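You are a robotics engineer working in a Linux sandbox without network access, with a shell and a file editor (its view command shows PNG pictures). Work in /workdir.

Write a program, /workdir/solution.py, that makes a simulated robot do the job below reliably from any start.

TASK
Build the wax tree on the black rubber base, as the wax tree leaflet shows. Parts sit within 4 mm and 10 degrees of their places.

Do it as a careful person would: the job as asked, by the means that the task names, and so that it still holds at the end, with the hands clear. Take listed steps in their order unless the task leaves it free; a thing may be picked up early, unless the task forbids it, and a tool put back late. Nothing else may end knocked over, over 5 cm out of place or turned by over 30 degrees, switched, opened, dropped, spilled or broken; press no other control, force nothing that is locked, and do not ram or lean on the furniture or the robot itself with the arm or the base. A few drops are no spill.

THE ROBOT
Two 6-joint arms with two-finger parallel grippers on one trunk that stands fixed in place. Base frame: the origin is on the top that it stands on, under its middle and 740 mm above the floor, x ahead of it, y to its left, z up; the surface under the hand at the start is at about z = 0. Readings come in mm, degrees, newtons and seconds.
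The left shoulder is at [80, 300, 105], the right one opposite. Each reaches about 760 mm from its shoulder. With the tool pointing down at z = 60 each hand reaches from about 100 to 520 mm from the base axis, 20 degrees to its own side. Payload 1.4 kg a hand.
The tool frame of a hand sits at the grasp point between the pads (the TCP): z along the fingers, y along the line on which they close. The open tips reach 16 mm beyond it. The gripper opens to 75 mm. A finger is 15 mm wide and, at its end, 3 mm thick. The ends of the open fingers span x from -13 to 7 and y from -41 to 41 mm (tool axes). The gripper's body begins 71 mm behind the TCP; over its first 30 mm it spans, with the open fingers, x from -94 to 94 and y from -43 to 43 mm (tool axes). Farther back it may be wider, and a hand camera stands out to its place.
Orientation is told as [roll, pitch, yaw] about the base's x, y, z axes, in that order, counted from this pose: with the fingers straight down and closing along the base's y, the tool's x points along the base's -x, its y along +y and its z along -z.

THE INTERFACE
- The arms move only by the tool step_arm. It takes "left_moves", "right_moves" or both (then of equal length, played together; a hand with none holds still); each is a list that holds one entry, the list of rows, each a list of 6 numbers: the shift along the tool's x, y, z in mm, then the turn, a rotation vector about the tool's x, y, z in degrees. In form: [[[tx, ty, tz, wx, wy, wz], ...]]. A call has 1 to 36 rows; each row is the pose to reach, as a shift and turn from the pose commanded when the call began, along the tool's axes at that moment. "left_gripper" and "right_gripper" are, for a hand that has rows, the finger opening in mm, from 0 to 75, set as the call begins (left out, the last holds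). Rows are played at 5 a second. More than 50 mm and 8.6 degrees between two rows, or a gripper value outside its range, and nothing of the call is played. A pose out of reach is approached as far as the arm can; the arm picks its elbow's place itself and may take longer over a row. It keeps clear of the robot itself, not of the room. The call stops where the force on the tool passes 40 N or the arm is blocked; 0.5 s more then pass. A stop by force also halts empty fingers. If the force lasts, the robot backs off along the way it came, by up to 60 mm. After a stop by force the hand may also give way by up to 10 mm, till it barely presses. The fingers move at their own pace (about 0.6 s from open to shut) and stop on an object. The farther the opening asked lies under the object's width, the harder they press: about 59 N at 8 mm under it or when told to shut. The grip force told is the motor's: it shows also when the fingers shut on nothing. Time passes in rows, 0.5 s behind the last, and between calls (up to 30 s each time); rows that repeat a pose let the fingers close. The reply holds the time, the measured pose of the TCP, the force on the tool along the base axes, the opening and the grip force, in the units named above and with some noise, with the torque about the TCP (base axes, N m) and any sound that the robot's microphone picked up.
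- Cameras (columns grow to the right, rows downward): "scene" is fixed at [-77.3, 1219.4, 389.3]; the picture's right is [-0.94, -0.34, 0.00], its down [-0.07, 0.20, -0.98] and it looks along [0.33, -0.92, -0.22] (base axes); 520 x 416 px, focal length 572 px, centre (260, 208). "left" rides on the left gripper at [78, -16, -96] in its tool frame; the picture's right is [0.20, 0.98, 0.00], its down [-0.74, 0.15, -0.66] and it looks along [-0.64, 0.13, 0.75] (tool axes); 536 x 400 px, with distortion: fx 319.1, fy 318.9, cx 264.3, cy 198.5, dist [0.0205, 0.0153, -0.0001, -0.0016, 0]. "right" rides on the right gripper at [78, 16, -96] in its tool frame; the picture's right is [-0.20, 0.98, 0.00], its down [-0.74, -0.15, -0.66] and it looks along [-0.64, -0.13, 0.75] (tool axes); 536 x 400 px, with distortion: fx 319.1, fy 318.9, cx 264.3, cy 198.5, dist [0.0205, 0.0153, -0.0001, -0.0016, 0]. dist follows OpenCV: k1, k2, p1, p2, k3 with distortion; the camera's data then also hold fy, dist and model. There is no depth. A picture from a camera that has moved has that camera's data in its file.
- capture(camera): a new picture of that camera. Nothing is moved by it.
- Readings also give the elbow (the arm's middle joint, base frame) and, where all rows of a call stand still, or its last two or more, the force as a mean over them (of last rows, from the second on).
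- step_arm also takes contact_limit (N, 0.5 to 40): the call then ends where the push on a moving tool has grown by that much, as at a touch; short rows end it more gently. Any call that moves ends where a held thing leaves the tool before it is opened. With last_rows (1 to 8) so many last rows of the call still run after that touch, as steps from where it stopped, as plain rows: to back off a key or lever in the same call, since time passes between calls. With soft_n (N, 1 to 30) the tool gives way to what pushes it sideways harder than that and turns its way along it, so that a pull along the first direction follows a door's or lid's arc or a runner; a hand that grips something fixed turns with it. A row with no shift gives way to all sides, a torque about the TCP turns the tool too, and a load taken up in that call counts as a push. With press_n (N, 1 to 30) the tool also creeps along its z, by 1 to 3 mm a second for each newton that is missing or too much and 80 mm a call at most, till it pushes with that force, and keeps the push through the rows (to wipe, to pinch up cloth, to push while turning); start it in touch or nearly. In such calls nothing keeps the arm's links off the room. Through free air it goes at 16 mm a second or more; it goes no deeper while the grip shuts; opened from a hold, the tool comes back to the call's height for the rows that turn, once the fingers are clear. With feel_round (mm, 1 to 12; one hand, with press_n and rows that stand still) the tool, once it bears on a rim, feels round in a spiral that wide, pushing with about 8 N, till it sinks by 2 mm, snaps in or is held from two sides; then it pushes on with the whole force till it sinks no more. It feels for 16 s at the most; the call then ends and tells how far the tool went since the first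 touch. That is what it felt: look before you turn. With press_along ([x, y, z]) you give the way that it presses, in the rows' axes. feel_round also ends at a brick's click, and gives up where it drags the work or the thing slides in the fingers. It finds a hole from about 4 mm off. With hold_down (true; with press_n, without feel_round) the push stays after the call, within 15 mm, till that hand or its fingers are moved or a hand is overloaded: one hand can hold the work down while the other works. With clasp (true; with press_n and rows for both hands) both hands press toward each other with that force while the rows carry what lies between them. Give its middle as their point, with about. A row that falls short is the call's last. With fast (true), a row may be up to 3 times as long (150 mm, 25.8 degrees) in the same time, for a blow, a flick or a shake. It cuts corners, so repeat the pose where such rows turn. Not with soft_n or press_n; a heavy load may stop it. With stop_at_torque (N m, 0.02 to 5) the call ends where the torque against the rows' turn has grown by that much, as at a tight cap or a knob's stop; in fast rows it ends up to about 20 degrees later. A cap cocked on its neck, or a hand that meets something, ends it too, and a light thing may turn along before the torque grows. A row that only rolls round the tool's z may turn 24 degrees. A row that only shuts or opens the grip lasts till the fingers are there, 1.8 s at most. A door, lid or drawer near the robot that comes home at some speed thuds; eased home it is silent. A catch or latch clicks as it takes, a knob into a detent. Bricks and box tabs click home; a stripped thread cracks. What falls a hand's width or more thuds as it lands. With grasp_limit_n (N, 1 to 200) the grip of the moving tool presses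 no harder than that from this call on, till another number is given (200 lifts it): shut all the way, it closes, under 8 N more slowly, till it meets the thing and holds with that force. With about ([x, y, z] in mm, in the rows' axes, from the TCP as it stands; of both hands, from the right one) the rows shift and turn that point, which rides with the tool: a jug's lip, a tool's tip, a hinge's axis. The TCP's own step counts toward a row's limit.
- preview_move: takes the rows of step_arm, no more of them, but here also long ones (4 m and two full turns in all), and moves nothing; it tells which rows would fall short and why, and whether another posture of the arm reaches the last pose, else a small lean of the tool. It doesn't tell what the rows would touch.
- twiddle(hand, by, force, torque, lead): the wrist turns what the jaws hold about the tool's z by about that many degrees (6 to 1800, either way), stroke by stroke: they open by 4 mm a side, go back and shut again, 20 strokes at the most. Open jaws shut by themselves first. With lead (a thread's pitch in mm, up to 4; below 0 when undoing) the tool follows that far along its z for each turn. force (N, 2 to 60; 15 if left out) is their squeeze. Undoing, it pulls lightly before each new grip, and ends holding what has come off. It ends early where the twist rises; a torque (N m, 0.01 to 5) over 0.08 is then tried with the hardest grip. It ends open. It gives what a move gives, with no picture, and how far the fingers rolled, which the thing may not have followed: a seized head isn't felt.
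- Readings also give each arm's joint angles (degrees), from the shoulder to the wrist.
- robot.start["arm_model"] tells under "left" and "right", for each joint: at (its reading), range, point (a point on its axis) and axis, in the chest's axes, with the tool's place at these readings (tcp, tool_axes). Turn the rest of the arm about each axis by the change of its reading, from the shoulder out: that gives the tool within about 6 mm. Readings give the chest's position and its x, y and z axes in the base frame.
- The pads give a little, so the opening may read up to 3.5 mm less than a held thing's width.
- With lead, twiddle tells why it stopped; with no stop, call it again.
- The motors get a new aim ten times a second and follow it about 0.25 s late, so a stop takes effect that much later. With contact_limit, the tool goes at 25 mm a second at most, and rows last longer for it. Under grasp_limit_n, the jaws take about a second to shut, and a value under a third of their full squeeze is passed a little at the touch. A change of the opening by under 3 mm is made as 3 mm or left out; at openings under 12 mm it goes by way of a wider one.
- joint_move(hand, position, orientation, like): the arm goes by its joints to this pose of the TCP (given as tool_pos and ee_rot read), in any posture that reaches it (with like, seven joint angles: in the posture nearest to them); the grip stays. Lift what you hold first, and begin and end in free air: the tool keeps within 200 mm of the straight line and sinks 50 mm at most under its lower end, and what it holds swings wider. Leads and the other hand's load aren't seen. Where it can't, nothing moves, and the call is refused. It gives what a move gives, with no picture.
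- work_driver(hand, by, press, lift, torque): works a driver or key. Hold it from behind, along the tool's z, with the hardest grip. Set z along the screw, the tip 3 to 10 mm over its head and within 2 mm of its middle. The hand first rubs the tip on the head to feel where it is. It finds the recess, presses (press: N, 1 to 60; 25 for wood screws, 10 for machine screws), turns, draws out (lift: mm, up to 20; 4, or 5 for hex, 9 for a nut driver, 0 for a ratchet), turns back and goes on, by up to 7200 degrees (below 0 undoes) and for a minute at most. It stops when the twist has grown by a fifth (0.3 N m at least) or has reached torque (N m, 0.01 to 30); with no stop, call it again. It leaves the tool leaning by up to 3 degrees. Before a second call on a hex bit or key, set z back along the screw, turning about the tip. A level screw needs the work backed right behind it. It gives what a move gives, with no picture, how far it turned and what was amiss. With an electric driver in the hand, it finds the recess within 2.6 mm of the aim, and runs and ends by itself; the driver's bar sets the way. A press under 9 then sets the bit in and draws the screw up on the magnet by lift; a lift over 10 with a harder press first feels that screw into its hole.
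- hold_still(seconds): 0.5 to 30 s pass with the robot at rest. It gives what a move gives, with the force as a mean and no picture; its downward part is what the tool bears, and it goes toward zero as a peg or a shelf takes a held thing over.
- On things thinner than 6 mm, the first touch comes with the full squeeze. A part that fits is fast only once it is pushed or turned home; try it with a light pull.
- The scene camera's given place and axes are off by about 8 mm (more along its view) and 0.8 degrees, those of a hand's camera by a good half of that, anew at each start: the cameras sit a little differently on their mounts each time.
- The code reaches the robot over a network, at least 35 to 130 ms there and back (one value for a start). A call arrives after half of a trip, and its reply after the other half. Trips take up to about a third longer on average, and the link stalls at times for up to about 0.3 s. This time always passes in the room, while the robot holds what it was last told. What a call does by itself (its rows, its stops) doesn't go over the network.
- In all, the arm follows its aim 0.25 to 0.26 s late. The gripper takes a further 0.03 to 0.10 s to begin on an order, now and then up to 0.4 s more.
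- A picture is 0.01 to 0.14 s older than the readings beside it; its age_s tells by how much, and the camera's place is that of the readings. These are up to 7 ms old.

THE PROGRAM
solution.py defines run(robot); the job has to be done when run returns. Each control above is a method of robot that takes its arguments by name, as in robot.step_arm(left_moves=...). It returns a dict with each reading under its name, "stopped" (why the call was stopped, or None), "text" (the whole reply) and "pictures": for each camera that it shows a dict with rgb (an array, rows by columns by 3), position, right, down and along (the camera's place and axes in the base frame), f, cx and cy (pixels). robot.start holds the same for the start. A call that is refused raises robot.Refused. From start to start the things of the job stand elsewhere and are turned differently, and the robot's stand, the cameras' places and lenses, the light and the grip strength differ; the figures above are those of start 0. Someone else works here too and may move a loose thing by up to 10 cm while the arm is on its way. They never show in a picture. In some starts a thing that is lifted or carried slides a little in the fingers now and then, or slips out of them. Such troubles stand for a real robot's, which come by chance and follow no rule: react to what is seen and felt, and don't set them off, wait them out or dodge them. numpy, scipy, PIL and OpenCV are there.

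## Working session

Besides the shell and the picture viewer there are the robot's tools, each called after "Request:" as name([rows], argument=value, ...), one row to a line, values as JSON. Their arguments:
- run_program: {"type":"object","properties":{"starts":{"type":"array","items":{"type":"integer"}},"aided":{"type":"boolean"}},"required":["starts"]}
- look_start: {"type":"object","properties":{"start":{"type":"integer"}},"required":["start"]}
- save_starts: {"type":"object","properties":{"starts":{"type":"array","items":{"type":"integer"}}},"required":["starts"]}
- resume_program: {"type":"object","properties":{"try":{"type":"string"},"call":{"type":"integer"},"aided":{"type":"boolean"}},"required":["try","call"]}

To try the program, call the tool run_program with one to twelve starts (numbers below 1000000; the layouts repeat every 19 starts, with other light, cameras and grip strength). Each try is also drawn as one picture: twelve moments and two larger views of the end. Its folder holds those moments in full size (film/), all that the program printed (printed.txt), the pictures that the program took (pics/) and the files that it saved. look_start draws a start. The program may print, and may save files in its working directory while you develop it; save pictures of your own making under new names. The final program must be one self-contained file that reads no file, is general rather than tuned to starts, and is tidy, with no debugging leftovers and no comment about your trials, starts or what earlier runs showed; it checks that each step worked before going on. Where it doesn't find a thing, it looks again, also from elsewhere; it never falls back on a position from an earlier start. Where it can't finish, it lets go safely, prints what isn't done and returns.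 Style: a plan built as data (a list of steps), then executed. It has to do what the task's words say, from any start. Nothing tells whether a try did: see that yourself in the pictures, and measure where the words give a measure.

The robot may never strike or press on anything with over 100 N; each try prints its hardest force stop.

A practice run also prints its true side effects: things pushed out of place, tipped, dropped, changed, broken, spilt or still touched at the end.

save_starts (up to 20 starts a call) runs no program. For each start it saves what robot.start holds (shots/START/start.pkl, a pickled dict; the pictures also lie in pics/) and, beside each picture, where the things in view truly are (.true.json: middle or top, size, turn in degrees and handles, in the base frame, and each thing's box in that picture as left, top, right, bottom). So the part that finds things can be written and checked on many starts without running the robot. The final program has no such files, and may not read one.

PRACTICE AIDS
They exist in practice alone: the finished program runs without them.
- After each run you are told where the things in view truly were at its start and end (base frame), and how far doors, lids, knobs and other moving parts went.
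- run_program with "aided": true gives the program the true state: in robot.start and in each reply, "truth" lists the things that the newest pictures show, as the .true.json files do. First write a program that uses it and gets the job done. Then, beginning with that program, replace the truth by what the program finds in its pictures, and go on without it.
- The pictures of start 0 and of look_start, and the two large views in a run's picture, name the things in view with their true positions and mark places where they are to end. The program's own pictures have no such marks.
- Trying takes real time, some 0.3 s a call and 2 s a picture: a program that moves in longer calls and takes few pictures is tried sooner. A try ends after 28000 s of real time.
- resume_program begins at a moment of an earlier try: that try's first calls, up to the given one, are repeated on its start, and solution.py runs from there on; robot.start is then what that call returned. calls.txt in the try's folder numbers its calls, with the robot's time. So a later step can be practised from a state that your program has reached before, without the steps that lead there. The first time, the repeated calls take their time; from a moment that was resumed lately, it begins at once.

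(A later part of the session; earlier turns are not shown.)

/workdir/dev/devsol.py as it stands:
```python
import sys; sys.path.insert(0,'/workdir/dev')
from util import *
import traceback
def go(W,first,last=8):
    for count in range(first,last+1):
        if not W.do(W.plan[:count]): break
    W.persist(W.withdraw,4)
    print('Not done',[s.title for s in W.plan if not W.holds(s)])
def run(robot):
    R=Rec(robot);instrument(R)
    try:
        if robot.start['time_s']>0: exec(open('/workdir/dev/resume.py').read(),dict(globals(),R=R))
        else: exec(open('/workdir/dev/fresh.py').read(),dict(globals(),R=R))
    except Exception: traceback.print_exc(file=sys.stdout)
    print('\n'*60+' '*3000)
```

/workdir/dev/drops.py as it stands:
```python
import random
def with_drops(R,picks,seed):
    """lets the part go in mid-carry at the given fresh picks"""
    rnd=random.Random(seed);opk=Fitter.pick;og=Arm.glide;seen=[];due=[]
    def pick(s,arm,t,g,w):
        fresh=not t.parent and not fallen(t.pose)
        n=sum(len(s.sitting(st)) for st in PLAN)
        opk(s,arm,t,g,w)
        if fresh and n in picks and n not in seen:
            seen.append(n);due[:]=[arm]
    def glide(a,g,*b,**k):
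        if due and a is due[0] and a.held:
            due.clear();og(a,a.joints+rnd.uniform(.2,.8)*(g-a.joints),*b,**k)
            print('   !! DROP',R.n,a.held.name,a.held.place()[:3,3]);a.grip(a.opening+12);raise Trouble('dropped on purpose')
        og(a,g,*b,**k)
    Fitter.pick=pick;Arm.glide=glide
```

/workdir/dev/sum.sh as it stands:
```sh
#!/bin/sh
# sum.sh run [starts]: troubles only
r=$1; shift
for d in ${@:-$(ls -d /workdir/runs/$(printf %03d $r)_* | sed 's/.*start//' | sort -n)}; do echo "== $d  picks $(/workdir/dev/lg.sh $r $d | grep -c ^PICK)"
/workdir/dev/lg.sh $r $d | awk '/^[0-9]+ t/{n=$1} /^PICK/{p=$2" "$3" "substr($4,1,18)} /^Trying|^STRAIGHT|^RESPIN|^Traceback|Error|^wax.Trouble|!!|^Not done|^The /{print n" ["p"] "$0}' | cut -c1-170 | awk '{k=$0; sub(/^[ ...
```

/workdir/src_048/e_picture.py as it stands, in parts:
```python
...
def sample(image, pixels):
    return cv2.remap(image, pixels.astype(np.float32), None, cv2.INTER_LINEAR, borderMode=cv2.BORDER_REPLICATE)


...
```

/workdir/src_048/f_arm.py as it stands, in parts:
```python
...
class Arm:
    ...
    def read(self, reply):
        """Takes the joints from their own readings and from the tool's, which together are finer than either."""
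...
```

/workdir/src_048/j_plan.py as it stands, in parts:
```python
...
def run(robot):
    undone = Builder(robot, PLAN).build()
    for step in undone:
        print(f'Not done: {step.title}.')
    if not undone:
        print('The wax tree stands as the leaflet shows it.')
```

```bash
cd /workdir; cat src/h_pilot.py; cat src/b_shapes.py
```

```text
# ---------------------------------------------------------------- getting about

def posture(reach, height, yaw, tilt):
    return inverse(shift(reach * X) @ grasp_pose(height, yaw, tilt))


def view_postures():
    ahead = np.array([posture(*choice) for choice in grid(range(130, 560, 60), range(70, 330, 50), (-50, -25, 0, 25, 50),
                                                           range(-20, 71, 15))])
    ahead = ahead[leeway(ahead) > 4]
    swings = np.random.default_rng(0).uniform(0, 20, len(ahead))
    return np.vstack([ahead + np.outer(swings + first, SWING) for first in range(-120, 120, 20)])


TUCKED, ALOFT, VIEWS = posture(150, 180, 0, 14), posture(300, 340, 0, 55), view_postures()
PARKED = np.vstack([TUCKED + np.outer([0, 30, 60, 90], SWING), posture(300, 200, 0, 20) + 80 * SWING])  # for the left arm
MAST = np.array([(-0.25 * z, 0, z, 65) for z in range(20, 500, 60)])
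COLUMNS = np.array([(x, y, z, 66) for x, y, _ in FEET.values() for z in (20, 60, 100)])
LINK_BALLS = np.array([(*np.maximum(1 - np.abs(np.arange(4) - at), 0), radius) for at, radius in  # as blends of the joints' places
                       [(0.6, 50), (0.8, 50), (1, 70), (1.2, 65), (1.4, 55), (1.6, 50), (1.8, 47), (2, 47), (2.5, 45), (3, 45)]])
HAND_BALLS = np.array([(85, 0, -100, 40), (35, 0, -110, 40), (-45, 0, -130, 55), (-85, 0, -166, 50)]
                      + [(x, side * y, z, r) for side in (-1, 1)
                         for x, y, z, r in [(-5, 38, -2, 32), (-20, 35, -45, 54), (-60, 30, -75, 55)]])
HAND_WIRE, FINGER_WIRES = HAND.wire(30), {side: shape.wire(14) for side, shape in FINGERS.items()}
TABLE = grid(range(0, 620, 40), range(-480, 740, 40), [20])


def hand_wire(opening):
    return np.vstack([HAND_WIRE] + [wire + side * opening / 2 * Y for side, wire in FINGER_WIRES.items()])


class Pilot(World):
    """Moves the arms clear of all things, and points their cameras."""

    LEAFLET_FOOT = 460  # till the leaflet is found, it is taken to stand right behind the parts and all across the table
    OTHER_JOB = (300, 450)  # tall things may stand this far ahead, and this far to the right of the base
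    MOST_VIEWS = 45

    def __init__(self, robot):
        super().__init__(robot)
        self.dice = np.random.default_rng(0)

    @staticmethod
    def arm_balls(arm, joints=None):
        joints = arm.joints if joints is None else joints
        links = LINK_BALLS[:, :4] @ carry(arm.foot.place(), forward(joints)[1])
        return np.r_[np.c_[links, LINK_BALLS[:, 4]], np.c_[carry(arm.poses(joints), HAND_BALLS[:, :3]), HAND_BALLS[:, 3]]]

    def obstacles(self, skipped=()):
        return np.vstack([MAST, COLUMNS] + [thing.balls() for thing in self.things if thing not in skipped])

    def load_balls(self, arm):
        balls = np.vstack([np.zeros((0, 4))] + [thing.balls() for thing in self.load(arm)])
        return np.c_[carry(inv(arm.tool.place()), balls[:, :3]), balls[:, 3]]

    def clearance(self, arm, joints, opening, balls, load=True):
        """For each posture, the distance of hand, load and forearm from the nearest of some balls; 60 at the most."""
        local = carry(inv(arm.poses(joints)), balls[:, :3])
        near = (np.abs(local - [-8, 0, -75]) - balls[:, 3:] < [172, 130, 185]).all(-1)
        points, gaps = local[near], np.full(near.shape, np.inf)
        folded = np.c_[points[:, 0], np.abs(points[:, 1]) - opening / 2, points[:, 2]]
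        from_fingers = np.maximum(FINGERS[1].distance(folded), norm(np.maximum(folded * [1, -1, 1] - [6.4, 0, 15], 0), axis=1))
        gaps[near] = np.min([from_fingers, HAND.distance(points)]
                            + [norm(points - ball[:3], axis=1) - ball[3] for ball in self.load_balls(arm) if load], axis=0)
        knots = carry(arm.foot.place(), forward(joints)[1])
        for ball in LINK_BALLS:
            gaps = np.minimum(gaps, cdist(ball[:4] @ knots, balls[:, :3]) - ball[4])
        return np.minimum((gaps - balls[:, 3]).min(1), 60)

    def corners(self, arm, joints, opening, load=True):
        balls = [ball[:3] + ball[3] * np.r_[np.eye(3), -np.eye(3)] for ball in self.load_balls(arm) if load]
        return carry(arm.poses(joints), np.vstack([hand_wire(opening)] + balls))

    def room(self, corners):
        """How far hands are from the leaflet, from where the next job may be, and from the robot's back."""
        x, y, z = np.moveaxis(corners, -1, 0)
        leaflet = (corners - self.LEAFLET_FOOT * X) @ SHEET[:3, 2]
        for found in self.loose('leaflet')[-1:]:
            leaflet = LEAFLET.distance(carry(inv(found.pose), corners.reshape(-1, 3))).reshape(x.shape)
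        base = max([thing.pose[1, 3] for thing in self.loose('base')], default=FEET['left'][1])
        other_job = np.maximum(self.OTHER_JOB[0] - x, y - base + self.OTHER_JOB[1])
        return np.minimum(np.minimum(leaflet, other_job), x + 120).min(-1)

    def route(self, arm, goal, opening, balls):
        """The postures through which the way to a goal is short and clear, and many postures along that way."""
        ends = np.array([arm.joints, goal])
        stops = [*ends, *arm.trail[-6:], *(TUCKED + np.outer(self.dice.uniform(0, 30) + np.arange(-105, 90, 30), SWING))]
        for joints in *ends, ends.mean(0):
            stops += [joints + share * (toward - joints) * (1 - SWING) for toward in (ALOFT, TUCKED) for share in (0.2, 0.5, 1)]
            stops += [raised(joints, 40), raised(joints, 100), joints + 20 * SWING, joints - 20 * SWING, joints - 15 * SHOULDER]
        stops = np.array(stops)
        counts = 2 + (norm((stops[:, None] - stops) * [1, 1, 1, 0.7, 0.5, 0.3], axis=-1) / 2).astype(int)

        def margins(way):
            corners = self.corners(arm, way, opening)
            return np.c_[self.clearance(arm, way, opening, balls), corners[..., 2].min(1) - Ground.CLUTTER - 6,
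                         self.room(corners), 4 * leeway(way)]

        def risk(way):
            left = margins(way)
            return np.inf if (left < least).any() else (np.maximum(28 - left[:, :3], 0) ** 2).sum() / 15

        costs, ways, least = counts + 5.0, {}, np.minimum(margins(ends).min(0), 12) - 4
        while True:
            before, legs, last = dijkstra(costs, indices=0, return_predecessors=True)[1], [], 1
            if before[last] < 0:
                raise Trouble(f'the {arm.side} arm has no free way')
            while last:
                legs.insert(0, (before[last], last))
                last = before[last]
            if all(leg in ways for leg in legs):
                return [stops[last] for _, last in legs], np.vstack([ways[leg] for leg in legs])
            for leg in set(legs) - set(ways):
                ways[leg] = np.linspace(*stops[list(leg)], counts[leg])
                costs[leg] += risk(ways[leg])

    def drive(self, arm, goal, opening=None):
        """Takes an arm to a posture, round the things and the other arm."""
        balls = np.r_[self.obstacles(self.load(arm)), self.arm_balls(arm.mate)]
        for joints in self.route(arm, goal, max(arm.opening, opening or 0), balls)[0]:
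            arm.trail.append(arm.joints)
            arm.glide(joints, opening)

    def travel(self, arm, goal, opening=None):
        """Takes an arm to a posture; the other arm folds up and swings aside first if it is in the way."""
        other, width = arm.mate, max(arm.opening, opening or 0)
        way = np.vstack([self.route(arm, goal, width, self.obstacles(self.load(arm)))[1], raised(goal, -50)])

        def gap(joints):
            return min(self.clearance(arm, way, width, self.arm_balls(other, joints)).min(), 50)

        if gap(other.joints) < 50:
            self.drive(other, max(PARKED * np.where(SWING, np.sign(other.stand[1, 3]), 1), key=gap))
        self.drive(arm, goal, opening)

    @staticmethod
    def in_sight(arm, views, points, radius):
        """For each posture and point: whether a ball there is in plain view past the open fingers, and the way to it."""
        cameras, lens = arm.poses(views) @ arm.camera.pose, arm.lens
        back = inv(arm.camera.pose)
        hand = [Solid('black', shape, back @ shift(side * 37.5 * Y)) for side, shape in FINGERS.items()]
        free = cv2.distanceTransform(np.pad(1 - lens.paint(hand + [Solid('black', PALM, back)]), 1), cv2.DIST_L2, 3)
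        seen = carry(inv(cameras).astype(np.float32), points.astype(np.float32))
        pixels = seen[..., :2] / np.maximum(seen[..., 2:], 1) * lens.focal + lens.centre + 1
        column, row = np.moveaxis(np.clip(pixels, 0, lens.size + 1).astype(int), -1, 0)
        return free[row, column] * seen[..., 2] > radius * lens.focal[0], points - cameras[:, None, :3, 3]

    def coverage(self, arm, views, things):
        """How well, from 0 to 1, each posture shows each spot of the table, and each of some things from a new side."""
        plain, ways = self.in_sight(arm, views, np.vstack([TABLE] + [thing.middle() for thing in things]), 22)
        far = norm(ways, axis=-1)
        shares = plain * np.clip((420 - far) / 130, 0, 1) * np.clip(-2.5 * ways[..., 2] / far - 0.8, 0, 1)
        for i, thing in enumerate(things, len(TABLE)):
            for before in thing.misses + thing.sights * (not thing.checked) if self.oriented(arm) else self.bearings:
                shares[:, i] *= ways[:, i] @ before < (Thing.APART - 0.02) * far[:, i]
        return shares

    def best_view(self, arm, views, merits, balls):
        """The posture of the highest merit that is well clear of all things and has a way to it, and that merit."""
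        for batch in np.array_split(np.argsort(-merits)[:1500], 15):
            corners = self.corners(arm, views[batch], 75)
            clear = (self.clearance(arm, views[batch], 75, balls) > 40) & (self.room(corners) > 25)
            for i in batch[clear & (corners[..., 2].min(1) > 85) & (merits[batch] > 0)][:1]:
                with suppress(Trouble):
                    self.route(arm, views[i], 75, balls)
                    return merits[i], views[i]
        return 0, None

    def survey(self, found, views=MOST_VIEWS):
        """Looks over the table till `found()` holds and no thing is in doubt; first where things were lost or are known to be."""
        fresh = np.ones(len(TABLE))
        for _ in range(views):
            doubtful = [thing for thing in self.things if (thing.misses or not thing.checked) and len(thing.misses) < 3
                        and not isinstance(thing.parent, Tool) and not any(below.misses for below in thing.stack()[1:])]
            if found() and not any(thing.proven for thing in doubtful) and all(map(self.oriented, self.arms)):
                break
            landmarks = [thing for thing in self.things if thing.proven and not thing.kind.foot]
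            anchors = self.losses or [thing.middle() for thing in self.things if thing.proven] or [self.arms[0].tool.place()[:3, 3]]
            away = norm((TABLE[:, None] - anchors)[..., :2], axis=-1).min(1)
            weights = np.r_[fresh * (0.02 + 1 / (1 + (away / 130) ** 4)) * (not found()), [3 + 12 * thing.proven for thing in doubtful]]
            options = []
            for arm in self.arms if self.loose('base') else self.arms[:1]:
                stride = norm((VIEWS - arm.joints) * [1, 1, 1, 0.5, 0.5, 0.3], axis=1)
                some = (stride > 12) & (self.dice.random(len(VIEWS)) < 0.33)
                if self.oriented(arm):
                    merits = self.coverage(arm, VIEWS[some], doubtful) @ weights * (0.3 if arm.held else 1)
                else:
                    merits = self.coverage(arm, VIEWS[some], landmarks)[:, len(TABLE):].sum(1) * 30
                balls = np.r_[self.obstacles(self.load(arm)), self.arm_balls(arm.mate, TUCKED)]
                options.append((*self.best_view(arm, VIEWS[some], merits / (1 + (stride[some] / 70) ** 2), balls), arm))
            merit, view, arm = max(options, key=lambda option: option[0])
            if not merit:
                break
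            self.travel(arm, view, None if arm.held else 75)
            covered = self.coverage(arm, arm.joints[None], doubtful)[0] * self.oriented(arm)
            verdicts, eye = self.look(arm, explore=True), arm.camera.place()[:3, 3]
            fresh *= 1 - 0.8 * covered[:len(TABLE)]
            for thing in itertools.compress(doubtful, covered[len(TABLE):] > 0.5):
                if thing.parent:  # it may be hidden by the rest of the tree
                    thing.note(thing.misses or thing.sights, eye)
                elif thing not in verdicts:
                    self.judge(thing, False, eye)
        for thing in [thing for thing in self.things if not thing.proven]:
            self.forget(thing)

    def watch(self, arm, point, goal):
        """Brings the other camera to where it sees a point from the side while an arm works there; gives its arm or none."""
        other = arm.mate
        views = np.vstack([other.joints, VIEWS])
        plain, ways = (a[:, 0] for a in self.in_sight(other, views, point[None], 42))
        far, sight = norm(ways, axis=1), unit(point - (arm.poses(goal) @ arm.camera.pose)[:3, 3])
        merits = plain * norm(np.cross(unit(ways), sight), axis=1) ** 2 / np.maximum(far, 220)
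        solids = [solid._replace(pose=arm.poses(goal) @ inv(arm.tool.place()) @ solid.pose) for solid in arm.solids()]
        solids += [Solid('', thing.kind.shape, thing.place()) for thing in self.things if thing is not arm.held]
        for spot in point, point + 12 * Z:
            hidden = np.zeros(plain.sum(), bool)
            for _, shape, pose in solids:
                hidden |= np.isfinite(shape.hit(carry(inv(pose), spot), -unit(ways[plain]) @ pose[:3, :3]))
            merits[plain] *= 1 - 0.5 * hidden
        merits /= 1 + norm(views - other.joints, axis=1) ** 0.5 / 25
        balls = np.r_[self.obstacles(), self.arm_balls(arm), self.arm_balls(arm, goal)]
        merit, view = self.best_view(other, views, merits, balls)
        if merit and norm(view - other.joints) > 0:
            self.drive(other, view, 75)
        return [other] if merit else []
# ---------------------------------------------------------------- solids

class Shape:
    """A solid made of convex pieces, each given by its corners."""

    def __init__(self, pieces):
        self.points = np.vstack(pieces)
        bounds = np.cumsum([0] + [len(piece) for piece in pieces])
        self.pieces = [slice(a, b) for a, b in zip(bounds, bounds[1:])]
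        planes, ends, sides = [], [], []
        for piece in self.pieces:
            hull = ConvexHull(self.points[piece])
            normals = hull.equations[:, :3]
            face, other = np.repeat(np.arange(len(normals)), 3), hull.neighbors.ravel()
            crease = (face < other) & ((normals[face] * normals[other]).sum(1) < 1 - 1e-7)
            ends.append(hull.simplices[:, [[1, 2], [0, 2], [0, 1]]].reshape(-1, 2)[crease] + piece.start)
            sides.append(np.stack([normals[face[crease]], normals[other[crease]]], 1))
            planes.append(np.unique(hull.equations.round(5), axis=0))
        self.ends, self.sides = np.vstack(ends), np.vstack(sides)
        self.planes = np.vstack(planes).astype(np.float32)
        self.first_planes = np.cumsum([0] + [len(p) for p in planes[:-1]])
        self.middle = (self.points.min(0) + self.points.max(0)) / 2
        self.radius = norm(self.points - self.middle, axis=1).max()

    def hit(self, eye, rays):
        """How far each ray goes from the eye till it meets the solid."""
        reach = np.full(len(rays), np.inf)
        to = self.middle - eye
        near = to @ to - (rays @ to) ** 2 < self.radius ** 2
        if near.any():
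            rate = self.planes[:, :3] @ rays[near].T.astype(np.float32)
            rate[rate == 0] = 1e-9
            t = -(self.planes @ np.r_[eye, 1]).astype(np.float32)[:, None] / rate
            enter = np.maximum.reduceat(np.where(rate < 0, t, 0), self.first_planes)
            leave = np.minimum.reduceat(np.where(rate > 0, t, np.inf), self.first_planes)
            reach[near] = np.where(enter < leave, enter, np.inf).min(0)
        return reach

    def outline(self, eye, step, grazing):
        """Points on the pieces' outlines, `step` radians apart as the eye sees them, and their outward normals.
        A flat top is left out if it is seen at less than the grazing angle."""
        a, b = self.points[self.ends[:, 0]], self.points[self.ends[:, 1]]
        facing = (self.sides * unit(eye - a)[:, None]).sum(2)
        on = (facing.prod(1) < 0) & ~((self.sides[..., 2] > 0.9999) & (facing > 0) & (facing < grazing)).any(1)
        a, b = a[on], b[on]
        across = np.cross(unit(a - eye), unit(b - eye))
        outward = unit(across) * np.sign((across * self.sides[on].sum(1)).sum(1))[:, None]
        length = norm(across, axis=1)
        total = np.cumsum(length)
        at = np.arange(step / 2, length.sum() - 1e-9, step)
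        i = np.searchsorted(total, at)
        share = ((total[i] - at) / length[i])[:, None]
        return a[i] * share + b[i] * (1 - share), outward[i]

    def wire(self, step):
        """Points along all edges, no farther apart than a step."""
        points = [np.linspace(a, b, 2 + int(norm(a - b) / step)) for a, b in self.points[self.ends]]
        return np.unique(np.vstack(points).round(3), axis=0)

    def distance(self, points):
        """A lower bound of each point's distance from the solid."""
        beyond = self.planes[:, :3] @ points.T.astype(np.float32) + self.planes[:, 3:]
        return np.min([piece.max(0) for piece in np.split(beyond, self.first_planes[1:])], axis=0)


def lathe(profile, sides=20):
    angles = np.arange(sides) * 2 * np.pi / sides
    widen = 1 + (np.pi / sides) ** 2 / 6
    return np.array([[widen * r * np.cos(a), widen * r * np.sin(a), z] for r, z in profile for a in angles])


def slab(polygon, half):
    return np.array([[x, y, z] for x, z in polygon for y in (-half, half)])


def bevelled(outer, inner, half, bevel):
    return np.vstack([slab(outer, half - bevel), slab(inner, half)])


def arc(radius, height, angles):
    return np.c_[radius * np.sin(np.radians(angles)), height - radius * np.cos(np.radians(angles))]


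def band(outer, inner, half, bevel):
    inset = unit(outer - inner) * bevel
    pairs = [slice(i, i + 2) for i in range(len(outer) - 1)]
    return [bevelled(np.r_[outer[p], inner[p]], np.r_[(outer - inset)[p], (inner + inset)[p]], half, bevel) for p in pairs]


# ---------------------------------------------------------------- the kit
# A part's frame has its origin at the part's lower end and its z upward along the tree; flat parts lie in its x-z plane.

Kind = namedtuple('Kind', 'colour shape balls period foot lying grips depth')
Grip = namedtuple('Grip', 'height width headings cost')
Kind.__doc__ = """balls: spheres that wrap it; period: the turn after which it looks the same (0: round); foot: its height
where it is kept; lying: its tilts and rolls when it has fallen over; depth: how far it slides into or onto its seat."""

SPOKES = [turn(72 * k * Z) for k in range(5)]
CUP_CIRCLE = 31
ALL_ROUND = ()
SHEET = shift(44.5 * Z) @ turn(-60 * Y)  # the leaflet is told by the black disc in its lower right corner
SHEET_CORNERS = carry(SHEET, np.array([(-51, -85, 0), (251, -85, 0), (251, 335, 0), (-51, 335, 0)]))
LEAFLET = Shape([np.r_[SHEET_CORNERS, grid([168], (-85, 335), [0])]])


def peg(top):
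    return lathe([(5, top - 12), (5, top - 1.5), (3.7, top)])


def stem(top):
    return lathe([(1.5, 0), (2.05, 0.7), (2.05, top)], 12)


def wheel_pieces():
    cup = lathe([(5, 0), (5, 12.4)], 16) + CUP_CIRCLE * Y
    spoke = carry(turn(-90 * X), lathe([(2.75, 7), (2.75, 28)], 12)) + 3 * Z
    return [lathe([(9.5, 0), (9.5, 46)], 28), peg(57)] + [carry(T, piece) for T in SPOKES for piece in (cup, spoke)]


def ring_pieces():
    angles = np.linspace(0, 360, 21)
    head = bevelled(grid((-5.56, 5.56), (34.94, 37.56)), grid((-5.15, 5.15), (35.35, 37.15)), 4.18, 0.41)
    return [stem(15.8), head] + band(arc(11.05, 25.84, angles), arc(8.73, 25.84, angles), 3.02, 0.69)


def crescent_pieces():
    span = np.linspace(-1, 1, 13)
    return [stem(15.7)] + band(arc(11.51, 26.2, 110.9 * span), arc(7.49, 27.56, 102.5 * span), 2.91, 0.31)


def drop_pieces():
    side = [(6.79, 18.4), (8.6, 24.52), (7.15, 27.83)]
    polygon = np.array([(0, 14.17), (0, 37.74)] + side + [(-x, z) for x, z in side])
    return [stem(16.2), bevelled(polygon, polygon - 0.5 * unit(polygon - [0, 24]), 2.93, 0.5)]


def star_pieces():
    rays = [slab(np.r_[arc(16.6, 30.1, [a]), arc(7.5, 30.1, [a - 36, a + 36, a + 180])], 2.9) for a in range(180, 540, 72)]
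    return [lathe([(9.5, 0), (9.5, 15.2)], 28), lathe([(4, 14), (4, 30)], 12)] + rays


def mirrored(balls):
    return np.array([(side * x, 0, z, radius) for x, z, radius in balls for side in ((-1, 1) if x else (0,))], float)


def pattern(colour, pieces, balls, face_height, widest_height, width):
    grips = [Grip(face_height, 6, (0, 180), 0), Grip(widest_height, width, (90, 270), 25)]
    return Kind(colour, Shape(pieces), mirrored(balls + [(0, 3, 3), (0, 10, 4)]), 180, 5, [(90, 0), (71, 90)], grips, 9)


KINDS = {
    'base': Kind('black', Shape([lathe([(55.2, 0), (55.2, 18)], 64), lathe([(14, 17), (9, 26)])]),
                 np.array([(0, 0, 15, 12)] + [(x, y, 7, 13) for x, y in arc(45, 0, range(0, 360, 24))]), 0, 0, [], [], 0),
    'leaflet': Kind('black', Shape([carry(SHEET, lathe([(34.5, 0), (34.5, 0.1)], 48))]),
                    np.c_[np.vstack(np.linspace(SHEET_CORNERS[:3], SHEET_CORNERS[1:], 9)), [8] * 27], 360, 0, [], [], 0),
    'button': Kind('red', Shape([lathe([(3.8, 0), (4.95, 1.4), (4.95, 19)]), lathe([(9.5, 18), (9.5, 30)], 28), peg(41)]),
                   mirrored([(0, 6, 6.5), (0, 24, 11), (0, 36, 6)]), 0, 0, [(90, 0)],
                   [Grip(25, 19, ALL_ROUND, 0), Grip(32, 19, ALL_ROUND, 8)], 18),
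    'wheel': Kind('red', Shape(wheel_pieces()),
                  np.array([(0, 0, z, 10.5) for z in (9, 19, 29, 40)] + [(0, 0, 52, 6)]
                           + [(*carry(T, CUP_CIRCLE * Y + 6 * Z), 7.5) for T in SPOKES]), 72, 0, [(120, 0)],
                  [Grip(34, 19, ALL_ROUND, 0), Grip(44, 19, ALL_ROUND, 5)], 11),
    'star': Kind('pink', Shape(star_pieces()), mirrored([(0, 8, 11), (6, 22, 7), (9, 33, 7), (0, 41, 6)]), 180, 0,
                 [(90, 0), (97, 35), (97, -35)],
                 [Grip(29, 7, (0, 180), 0), Grip(9, 19, (-22, 22, 158, 202), 8), Grip(33, 30, (90, 270), 20)], 11),
    'ring': pattern('blue', ring_pieces(), [(5.5, 21, 6), (5.5, 32, 6)], 28, 25.8, 22),
    'crescent': pattern('green', crescent_pieces(), [(8, 26, 5), (4, 19, 5)], 21.5, 26, 23),
    'drop': pattern('yellow', drop_pieces(), [(4, 23, 5.5), (0, 32, 5.5)], 25, 24.5, 17),
}
BOARD = Shape([grid((-15, 15), (-15, 15), (0, 15.5))])  # the bit of its board round a pattern's stem
```

```bash
cd /workdir; cp dev/devsol.py solution.py; cat dev/fresh.py; grep -l -r "left the tool" runs/*/printed.txt | head -30; cat dev/lg.sh; cat dev/part.sh
```

```text
wax.run(R)
runs/024_start22/printed.txt
runs/024_start25/printed.txt
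runs/029_start40/printed.txt
runs/030_start46/printed.txt
runs/041_start56/printed.txt
runs/041_start62/printed.txt
runs/041_start63/printed.txt
runs/041_start64/printed.txt
runs/041_start66/printed.txt
runs/044_start62/printed.txt
runs/044_start69/printed.txt
runs/044_start72/printed.txt
runs/045_start81/printed.txt
runs/045_start87/printed.txt
runs/047_start81/printed.txt
runs/047_start82/printed.txt
runs/047_start94/printed.txt
runs/047_start95/printed.txt
runs/049_start102/printed.txt
#!/bin/sh
# lg.sh run : compact log
cat /workdir/runs/$(printf %03d $1)_start${2:-*}/printed.txt | grep -v '^ *$'
#!/bin/sh
# part.sh run start from to [width]
/workdir/dev/lg.sh $1 $2 | awk -v a=$3 -v b=$4 '/^[0-9]+ t/{n=$1} /^CHECKPOINT/{n=$2} n>=a&&n<=b' | cut -c1-${5:-170}
```

Request:
run_program(starts=[102], aided=true)

```text
start 102: the program ran to its end; ended at 1142 s after 990 calls; force stops 0; side effects: none; picture: runs/050_start102/film.png
truly, at the start (base frame, mm): rubber sprue base middle [290.0, 70.0, 13.0], turned -90.0 degrees; wax runner wheel middle [215.0, 347.0, 29.0], turned 37.0 degrees; wax ring pattern middle [200.0, -142.0, 24.0], turned -72.0 degrees; wax ring pattern middle [244.0, -128.0, 24.0], turned -72.0 degrees; wax ring pattern middle [288.0, -114.0, 24.0], turned -72.0 degrees; wax ring pattern middle [331.0, -101.0, 24.0], turned -72.0 degrees; wax ring pattern middle [375.0, -87.0, 24.0], turned -72.0 degrees; wax runner wheel middle [400.0, 88.0, 29.0], turned -83.0 degrees; wax crescent pattern middle [185.0, -94.0, 20.0], turned -72.0 degrees; wax crescent pattern middle [229.0, -81.0, 20.0], turned -72.0 degrees; wax crescent pattern middle [273.0, -67.0, 20.0], turned -72.0 degrees; wax crescent pattern middle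 [316.0, -53.0, 20.0], turned -72.0 degrees; wax crescent pattern middle [360.0, -39.0, 20.0], turned -72.0 degrees; wax runner wheel middle [476.0, 370.0, 29.0], turned -112.0 degrees; wax drop pattern middle [262.0, 222.0, 24.0], turned -100.0 degrees; wax drop pattern middle [307.0, 214.0, 24.0], turned -100.0 degrees
truly, at the end (base frame, mm): rubber sprue base middle [290.0, 70.0, 13.0], turned -90.0 degrees; wax runner wheel middle [292.0, 71.0, 66.0], turned 101.0 degrees; wax ring pattern middle [294.0, 101.0, 60.0], turned -8.0 degrees; wax runner wheel middle [287.0, 72.0, 112.0], turned -115.0 degrees; wax crescent pattern middle [320.0, 77.0, 102.0], turned -80.0 degrees; wax crescent pattern middle [293.0, 101.0, 102.0], turned -7.0 degrees; wax runner wheel middle [290.0, 73.0, 158.0], turned 172.0 degrees; wax drop pattern middle [269.0, 48.0, 151.0], turned -44.0 degrees; wax drop pattern middle [304.0, 43.0, 151.0], turned 26.0 degrees; wax drop pattern middle [262.0, 84.0, 151.0], turned -118.0 degrees; wax drop pattern middle [320.0, 76.0, 151.0], turned -80.0 degrees; wax drop pattern middle [294.0, 101.0, 151.0], turned -9.0 degrees; wax star pattern middle [289.0, 70.0, 199.0], turned -45.0 degrees; pronged bar middle [300.0, -330.0, 9.0], turned 0.0 degrees; pronged bar middle [300.0, -274.0, 9.0], turned 0.0 degrees; pronged bar middle [300.0, -386.0, 9.0], turned 0.0 degrees
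```

```bash
cd /workdir/dev; sh sum.sh 50 | grep -v -E 'joints allow|stops so far'; for r in 041_start56 041_start62 041_start63 041_start64 041_start66 044_start62 044_start69 044_start72 047_start81 047_start82 047_start94 047_start95 050_start102; do echo $r; grep -v '^ *$' ../runs/$r/printed.txt | grep -B8 -A0 'Trying again.*left the tool' | grep -E 'glide|nudge|SINK|PRESS|Trying|in hand' | tail -4 | cut -c1-170; done
```

```text
== 102  picks 20
189 [186 right ring(375.7,-90.9,5] RESPIN 191 ring [ 1.77  0.53 53.56]
201 [186 right ring(375.7,-90.9,5] RESPIN 204 ring [ -4.58  -0.31 -51.35]
988 [940 left star(337.8,297.0,0] The wax tree stands as the leaflet shows it.
TREE bu +0/0 | wh +2/0 | ri +4/1 +7/1 -1/0 -0/0 +1/0 | wh +0/0 | cr +1/0 +1/0 -1/0 +0/0 +0/0 | wh -1/0 | dr -2/0 -2/4 -1/0 +1/0 -1/0 | st -2/0
041_start56
      glide right [ 13.  20.  89.  66.  31. -81.] err [-0.1   0.4  -0.27  0.11  0.01 -0.11] [ 404. -173.   87.] F [ 0.9 -0.7  1.2]
in hand [-0.56 -0.37 -0.18  0.13 -0.64  1.38]
      glide right [38. 14. 80. 55. -1.  7.] err [-13.49   3.05   5.18   5.15  17.79 -47.99] [ 400. -126.  119.] F [-0.3  0.5 -0.4]
Trying again: the right arm was stopped: stopped in row 8 (right hand): the held thing left the tool; the commanded pose is now the measured one.
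041_start62
      glide right [ 39. -27. 127.  36.   8.  19.] err [ 0.6  -0.61  0.36 -0.63 -1.87  0.8 ] [245. -97. 149.] F [0.7 1.4 1.5]
      glide right [ 47. -11. 126.  62.  -1.  48.] err [-0.26  0.3  -0.28 -0.66 -0.49  1.12] [ 166. -139.   71.] F [0.1 0.2 0.3]
      glide right [ 47.  -8. 133.  52.  -1.  48.] err [ 0.03 -0.36 -1.98  1.37 -0.35  1.29] [ 165. -139.   37.] F [ 0.3 -0.3  0.3]
Trying again: the right arm was stopped: stopped in row 5 (right hand): the held thing left the tool; the commanded pose is now the measured one.
041_start63
      nudge [ 0.    0.    0.    0.24  0.31 -1.42] got [-0.08  0.01 -0.01  0.18  0.29 -1.63]
      glide left [-50.  -2. 113.  44. -14.  31.] err [ 0.12 -0.01  0.26  0.18 -0.08  0.17] [239.  48.  95.] F [-0.4 -0.3 -0.4]
Trying again: the left arm was stopped: stopped in row 7 (left hand): the held thing left the tool; the commanded pose is now the measured one.
041_start64
      glide left [ 38.  14. 108.  72. -18. -65.] err [-0.19 -0.03 -0.21  0.17 -0.03 -0.14] [319. 389.  75.] F [0.1 0.8 0.5]
in hand [0.09 0.5  1.06 0.08 0.39 0.39]
      glide left [-20.  -7.  94.  84.  26. -79.] err [ 52.45  19.55  12.34 -10.23 -39.12  12.6 ] [324. 374.  82.] F [-0.6 -0.7  0. ]
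Trying again: the left arm was stopped: stopped in row 4 (left hand): the held thing left the tool; the commanded pose is now the measured one.
041_start66
Trying again: the left arm was stopped: stopped in row 6 (left hand): the held thing left the tool; the commanded pose is now the measured one.
      nudge [ 0.    0.76  0.    0.    0.55 -3.22] got [ 0.01  0.88 -0.02  0.07  0.42 -3.58]
      glide left [ 38.  -8. 120.  65.  31. -84.] err [-0.01  0.07  0.33 -0.61  0.08 -0.22] [221. 486.  89.] F [-0.4 -0.3 -0.2]
Trying again: the left arm was stopped: stopped in row 7 (left hand): the held thing left the tool; the commanded pose is now the measured one.
044_start62
      nudge [ 0.    0.58 -0.    0.    0.39  0.23] got [-0.13  0.68  0.02 -0.    0.54  0.12]
      glide left [-21.   2. 112.  50. -33.  64.] err [-0.02  0.23  0.11 -0.2  -0.03  0.09] [329. 131.  89.] F [-0.4 -0.5 -0.9]
Trying again: stopped in row 9 (left hand): the held thing left the tool; the commanded pose is now the measured one.
044_start69
      nudge [0.   0.53 0.   0.   0.   2.56] got [-0.01  0.82  0.01 -0.01 -0.02  2.9 ]
      glide right [ 19. -15. 124.  72. -24.  86.] err [-0.1  -0.22  0.13 -0.06  0.01 -0.09] [ 263. -262.   95.] F [-0.4 -0.4 -0.1]
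Trying again: stopped in row 8 (right hand): the held thing left the tool; the commanded pose is now the measured one.
044_start72
      nudge [ 0.   1.1  0.   0.   0.  -0.6] got [-0.13  0.2  -0.17  0.14 -0.02 -0.72]
      nudge [ 0.    1.12  0.    0.    0.1  -0.33] got [-0.14  0.02  0.01 -0.02  0.07 -0.21]
Trying again: stopped in row 1 (right hand): the held thing left the tool; the commanded pose is now the measured one.
047_start81
Trying again: stopped in row 9 (right hand): the held thing left the tool; the commanded pose is now the measured one.
      nudge [ 0.    0.6   0.   -0.    0.21  0.51] got [-0.01  0.07  0.03 -0.02  0.23  0.69]
      glide right [ 32.  11. 102.  61.  13. -77.] err [-0.04 -0.02  0.21 -0.48 -0.03 -0.09] [ 331. -137.   75.] F [-0.1 -0.9  0.2]
Trying again: stopped in row 7 (right hand): the held thing left the tool; the commanded pose is now the measured one.
047_start82
      nudge [ 0.   -0.   -0.    0.28  0.   -0.11] got [-0.02 -0.01 -0.01  0.32  0.04 -0.  ]
      glide left [-50.  -2. 113.  44. -15.  31.] err [ 0.15 -0.24 -0.09  0.3  -0.07  0.17] [243.  52.  97.] F [-0.6  0.2 -0.1]
Trying again: stopped in row 9 (left hand): the held thing left the tool; the commanded pose is now the measured one.
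047_start94
      nudge [ 0.    0.54  0.    0.    0.   -2.39] got [-0.2   0.81  0.02 -0.01 -0.01 -2.72]
      glide right [ 14. -11. 124.  61.  36. -80.] err [ 0.06  0.28 -0.24 -0.29  0.07 -0.11] [ 271. -184.   87.] F [0.3 0.1 0. ]
Trying again: stopped in row 7 (right hand): the held thing left the tool; the commanded pose is now the measured one.
047_start95
      nudge [ 0.    0.44  0.    0.   -0.39  0.  ] got [ 0.14  0.51 -0.    0.01 -0.59 -0.03]
      glide left [  7.   9. 102.  48.  -8.  20.] err [-0.04  0.3  -0.38  0.26  0.01 -0.01] [423. 332.  96.] F [0.2 0.4 0. ]
Trying again: stopped in row 8 (left hand): the held thing left the tool; the commanded pose is now the measured one.
050_start102
```

```bash
cd /workdir/dev; sed -i 's/rnd.uniform(.2,.8)/rnd.uniform(.25,.95)/' drops.py; cat > fresh.py <<'E'
import random
exec(open('/workdir/dev/drops.py').read(),globals())
seed=int(abs(sum(R.start['pictures']['scene']['position'])*100))
picks=random.Random(seed).sample(range(0,20),4)
print('DROPS',picks)
with_drops(R,picks,seed)
wax.run(R)
E
df -h /workdir | tail -1
```

```text
/dev/vda        252G   26G   57G  31% /
```

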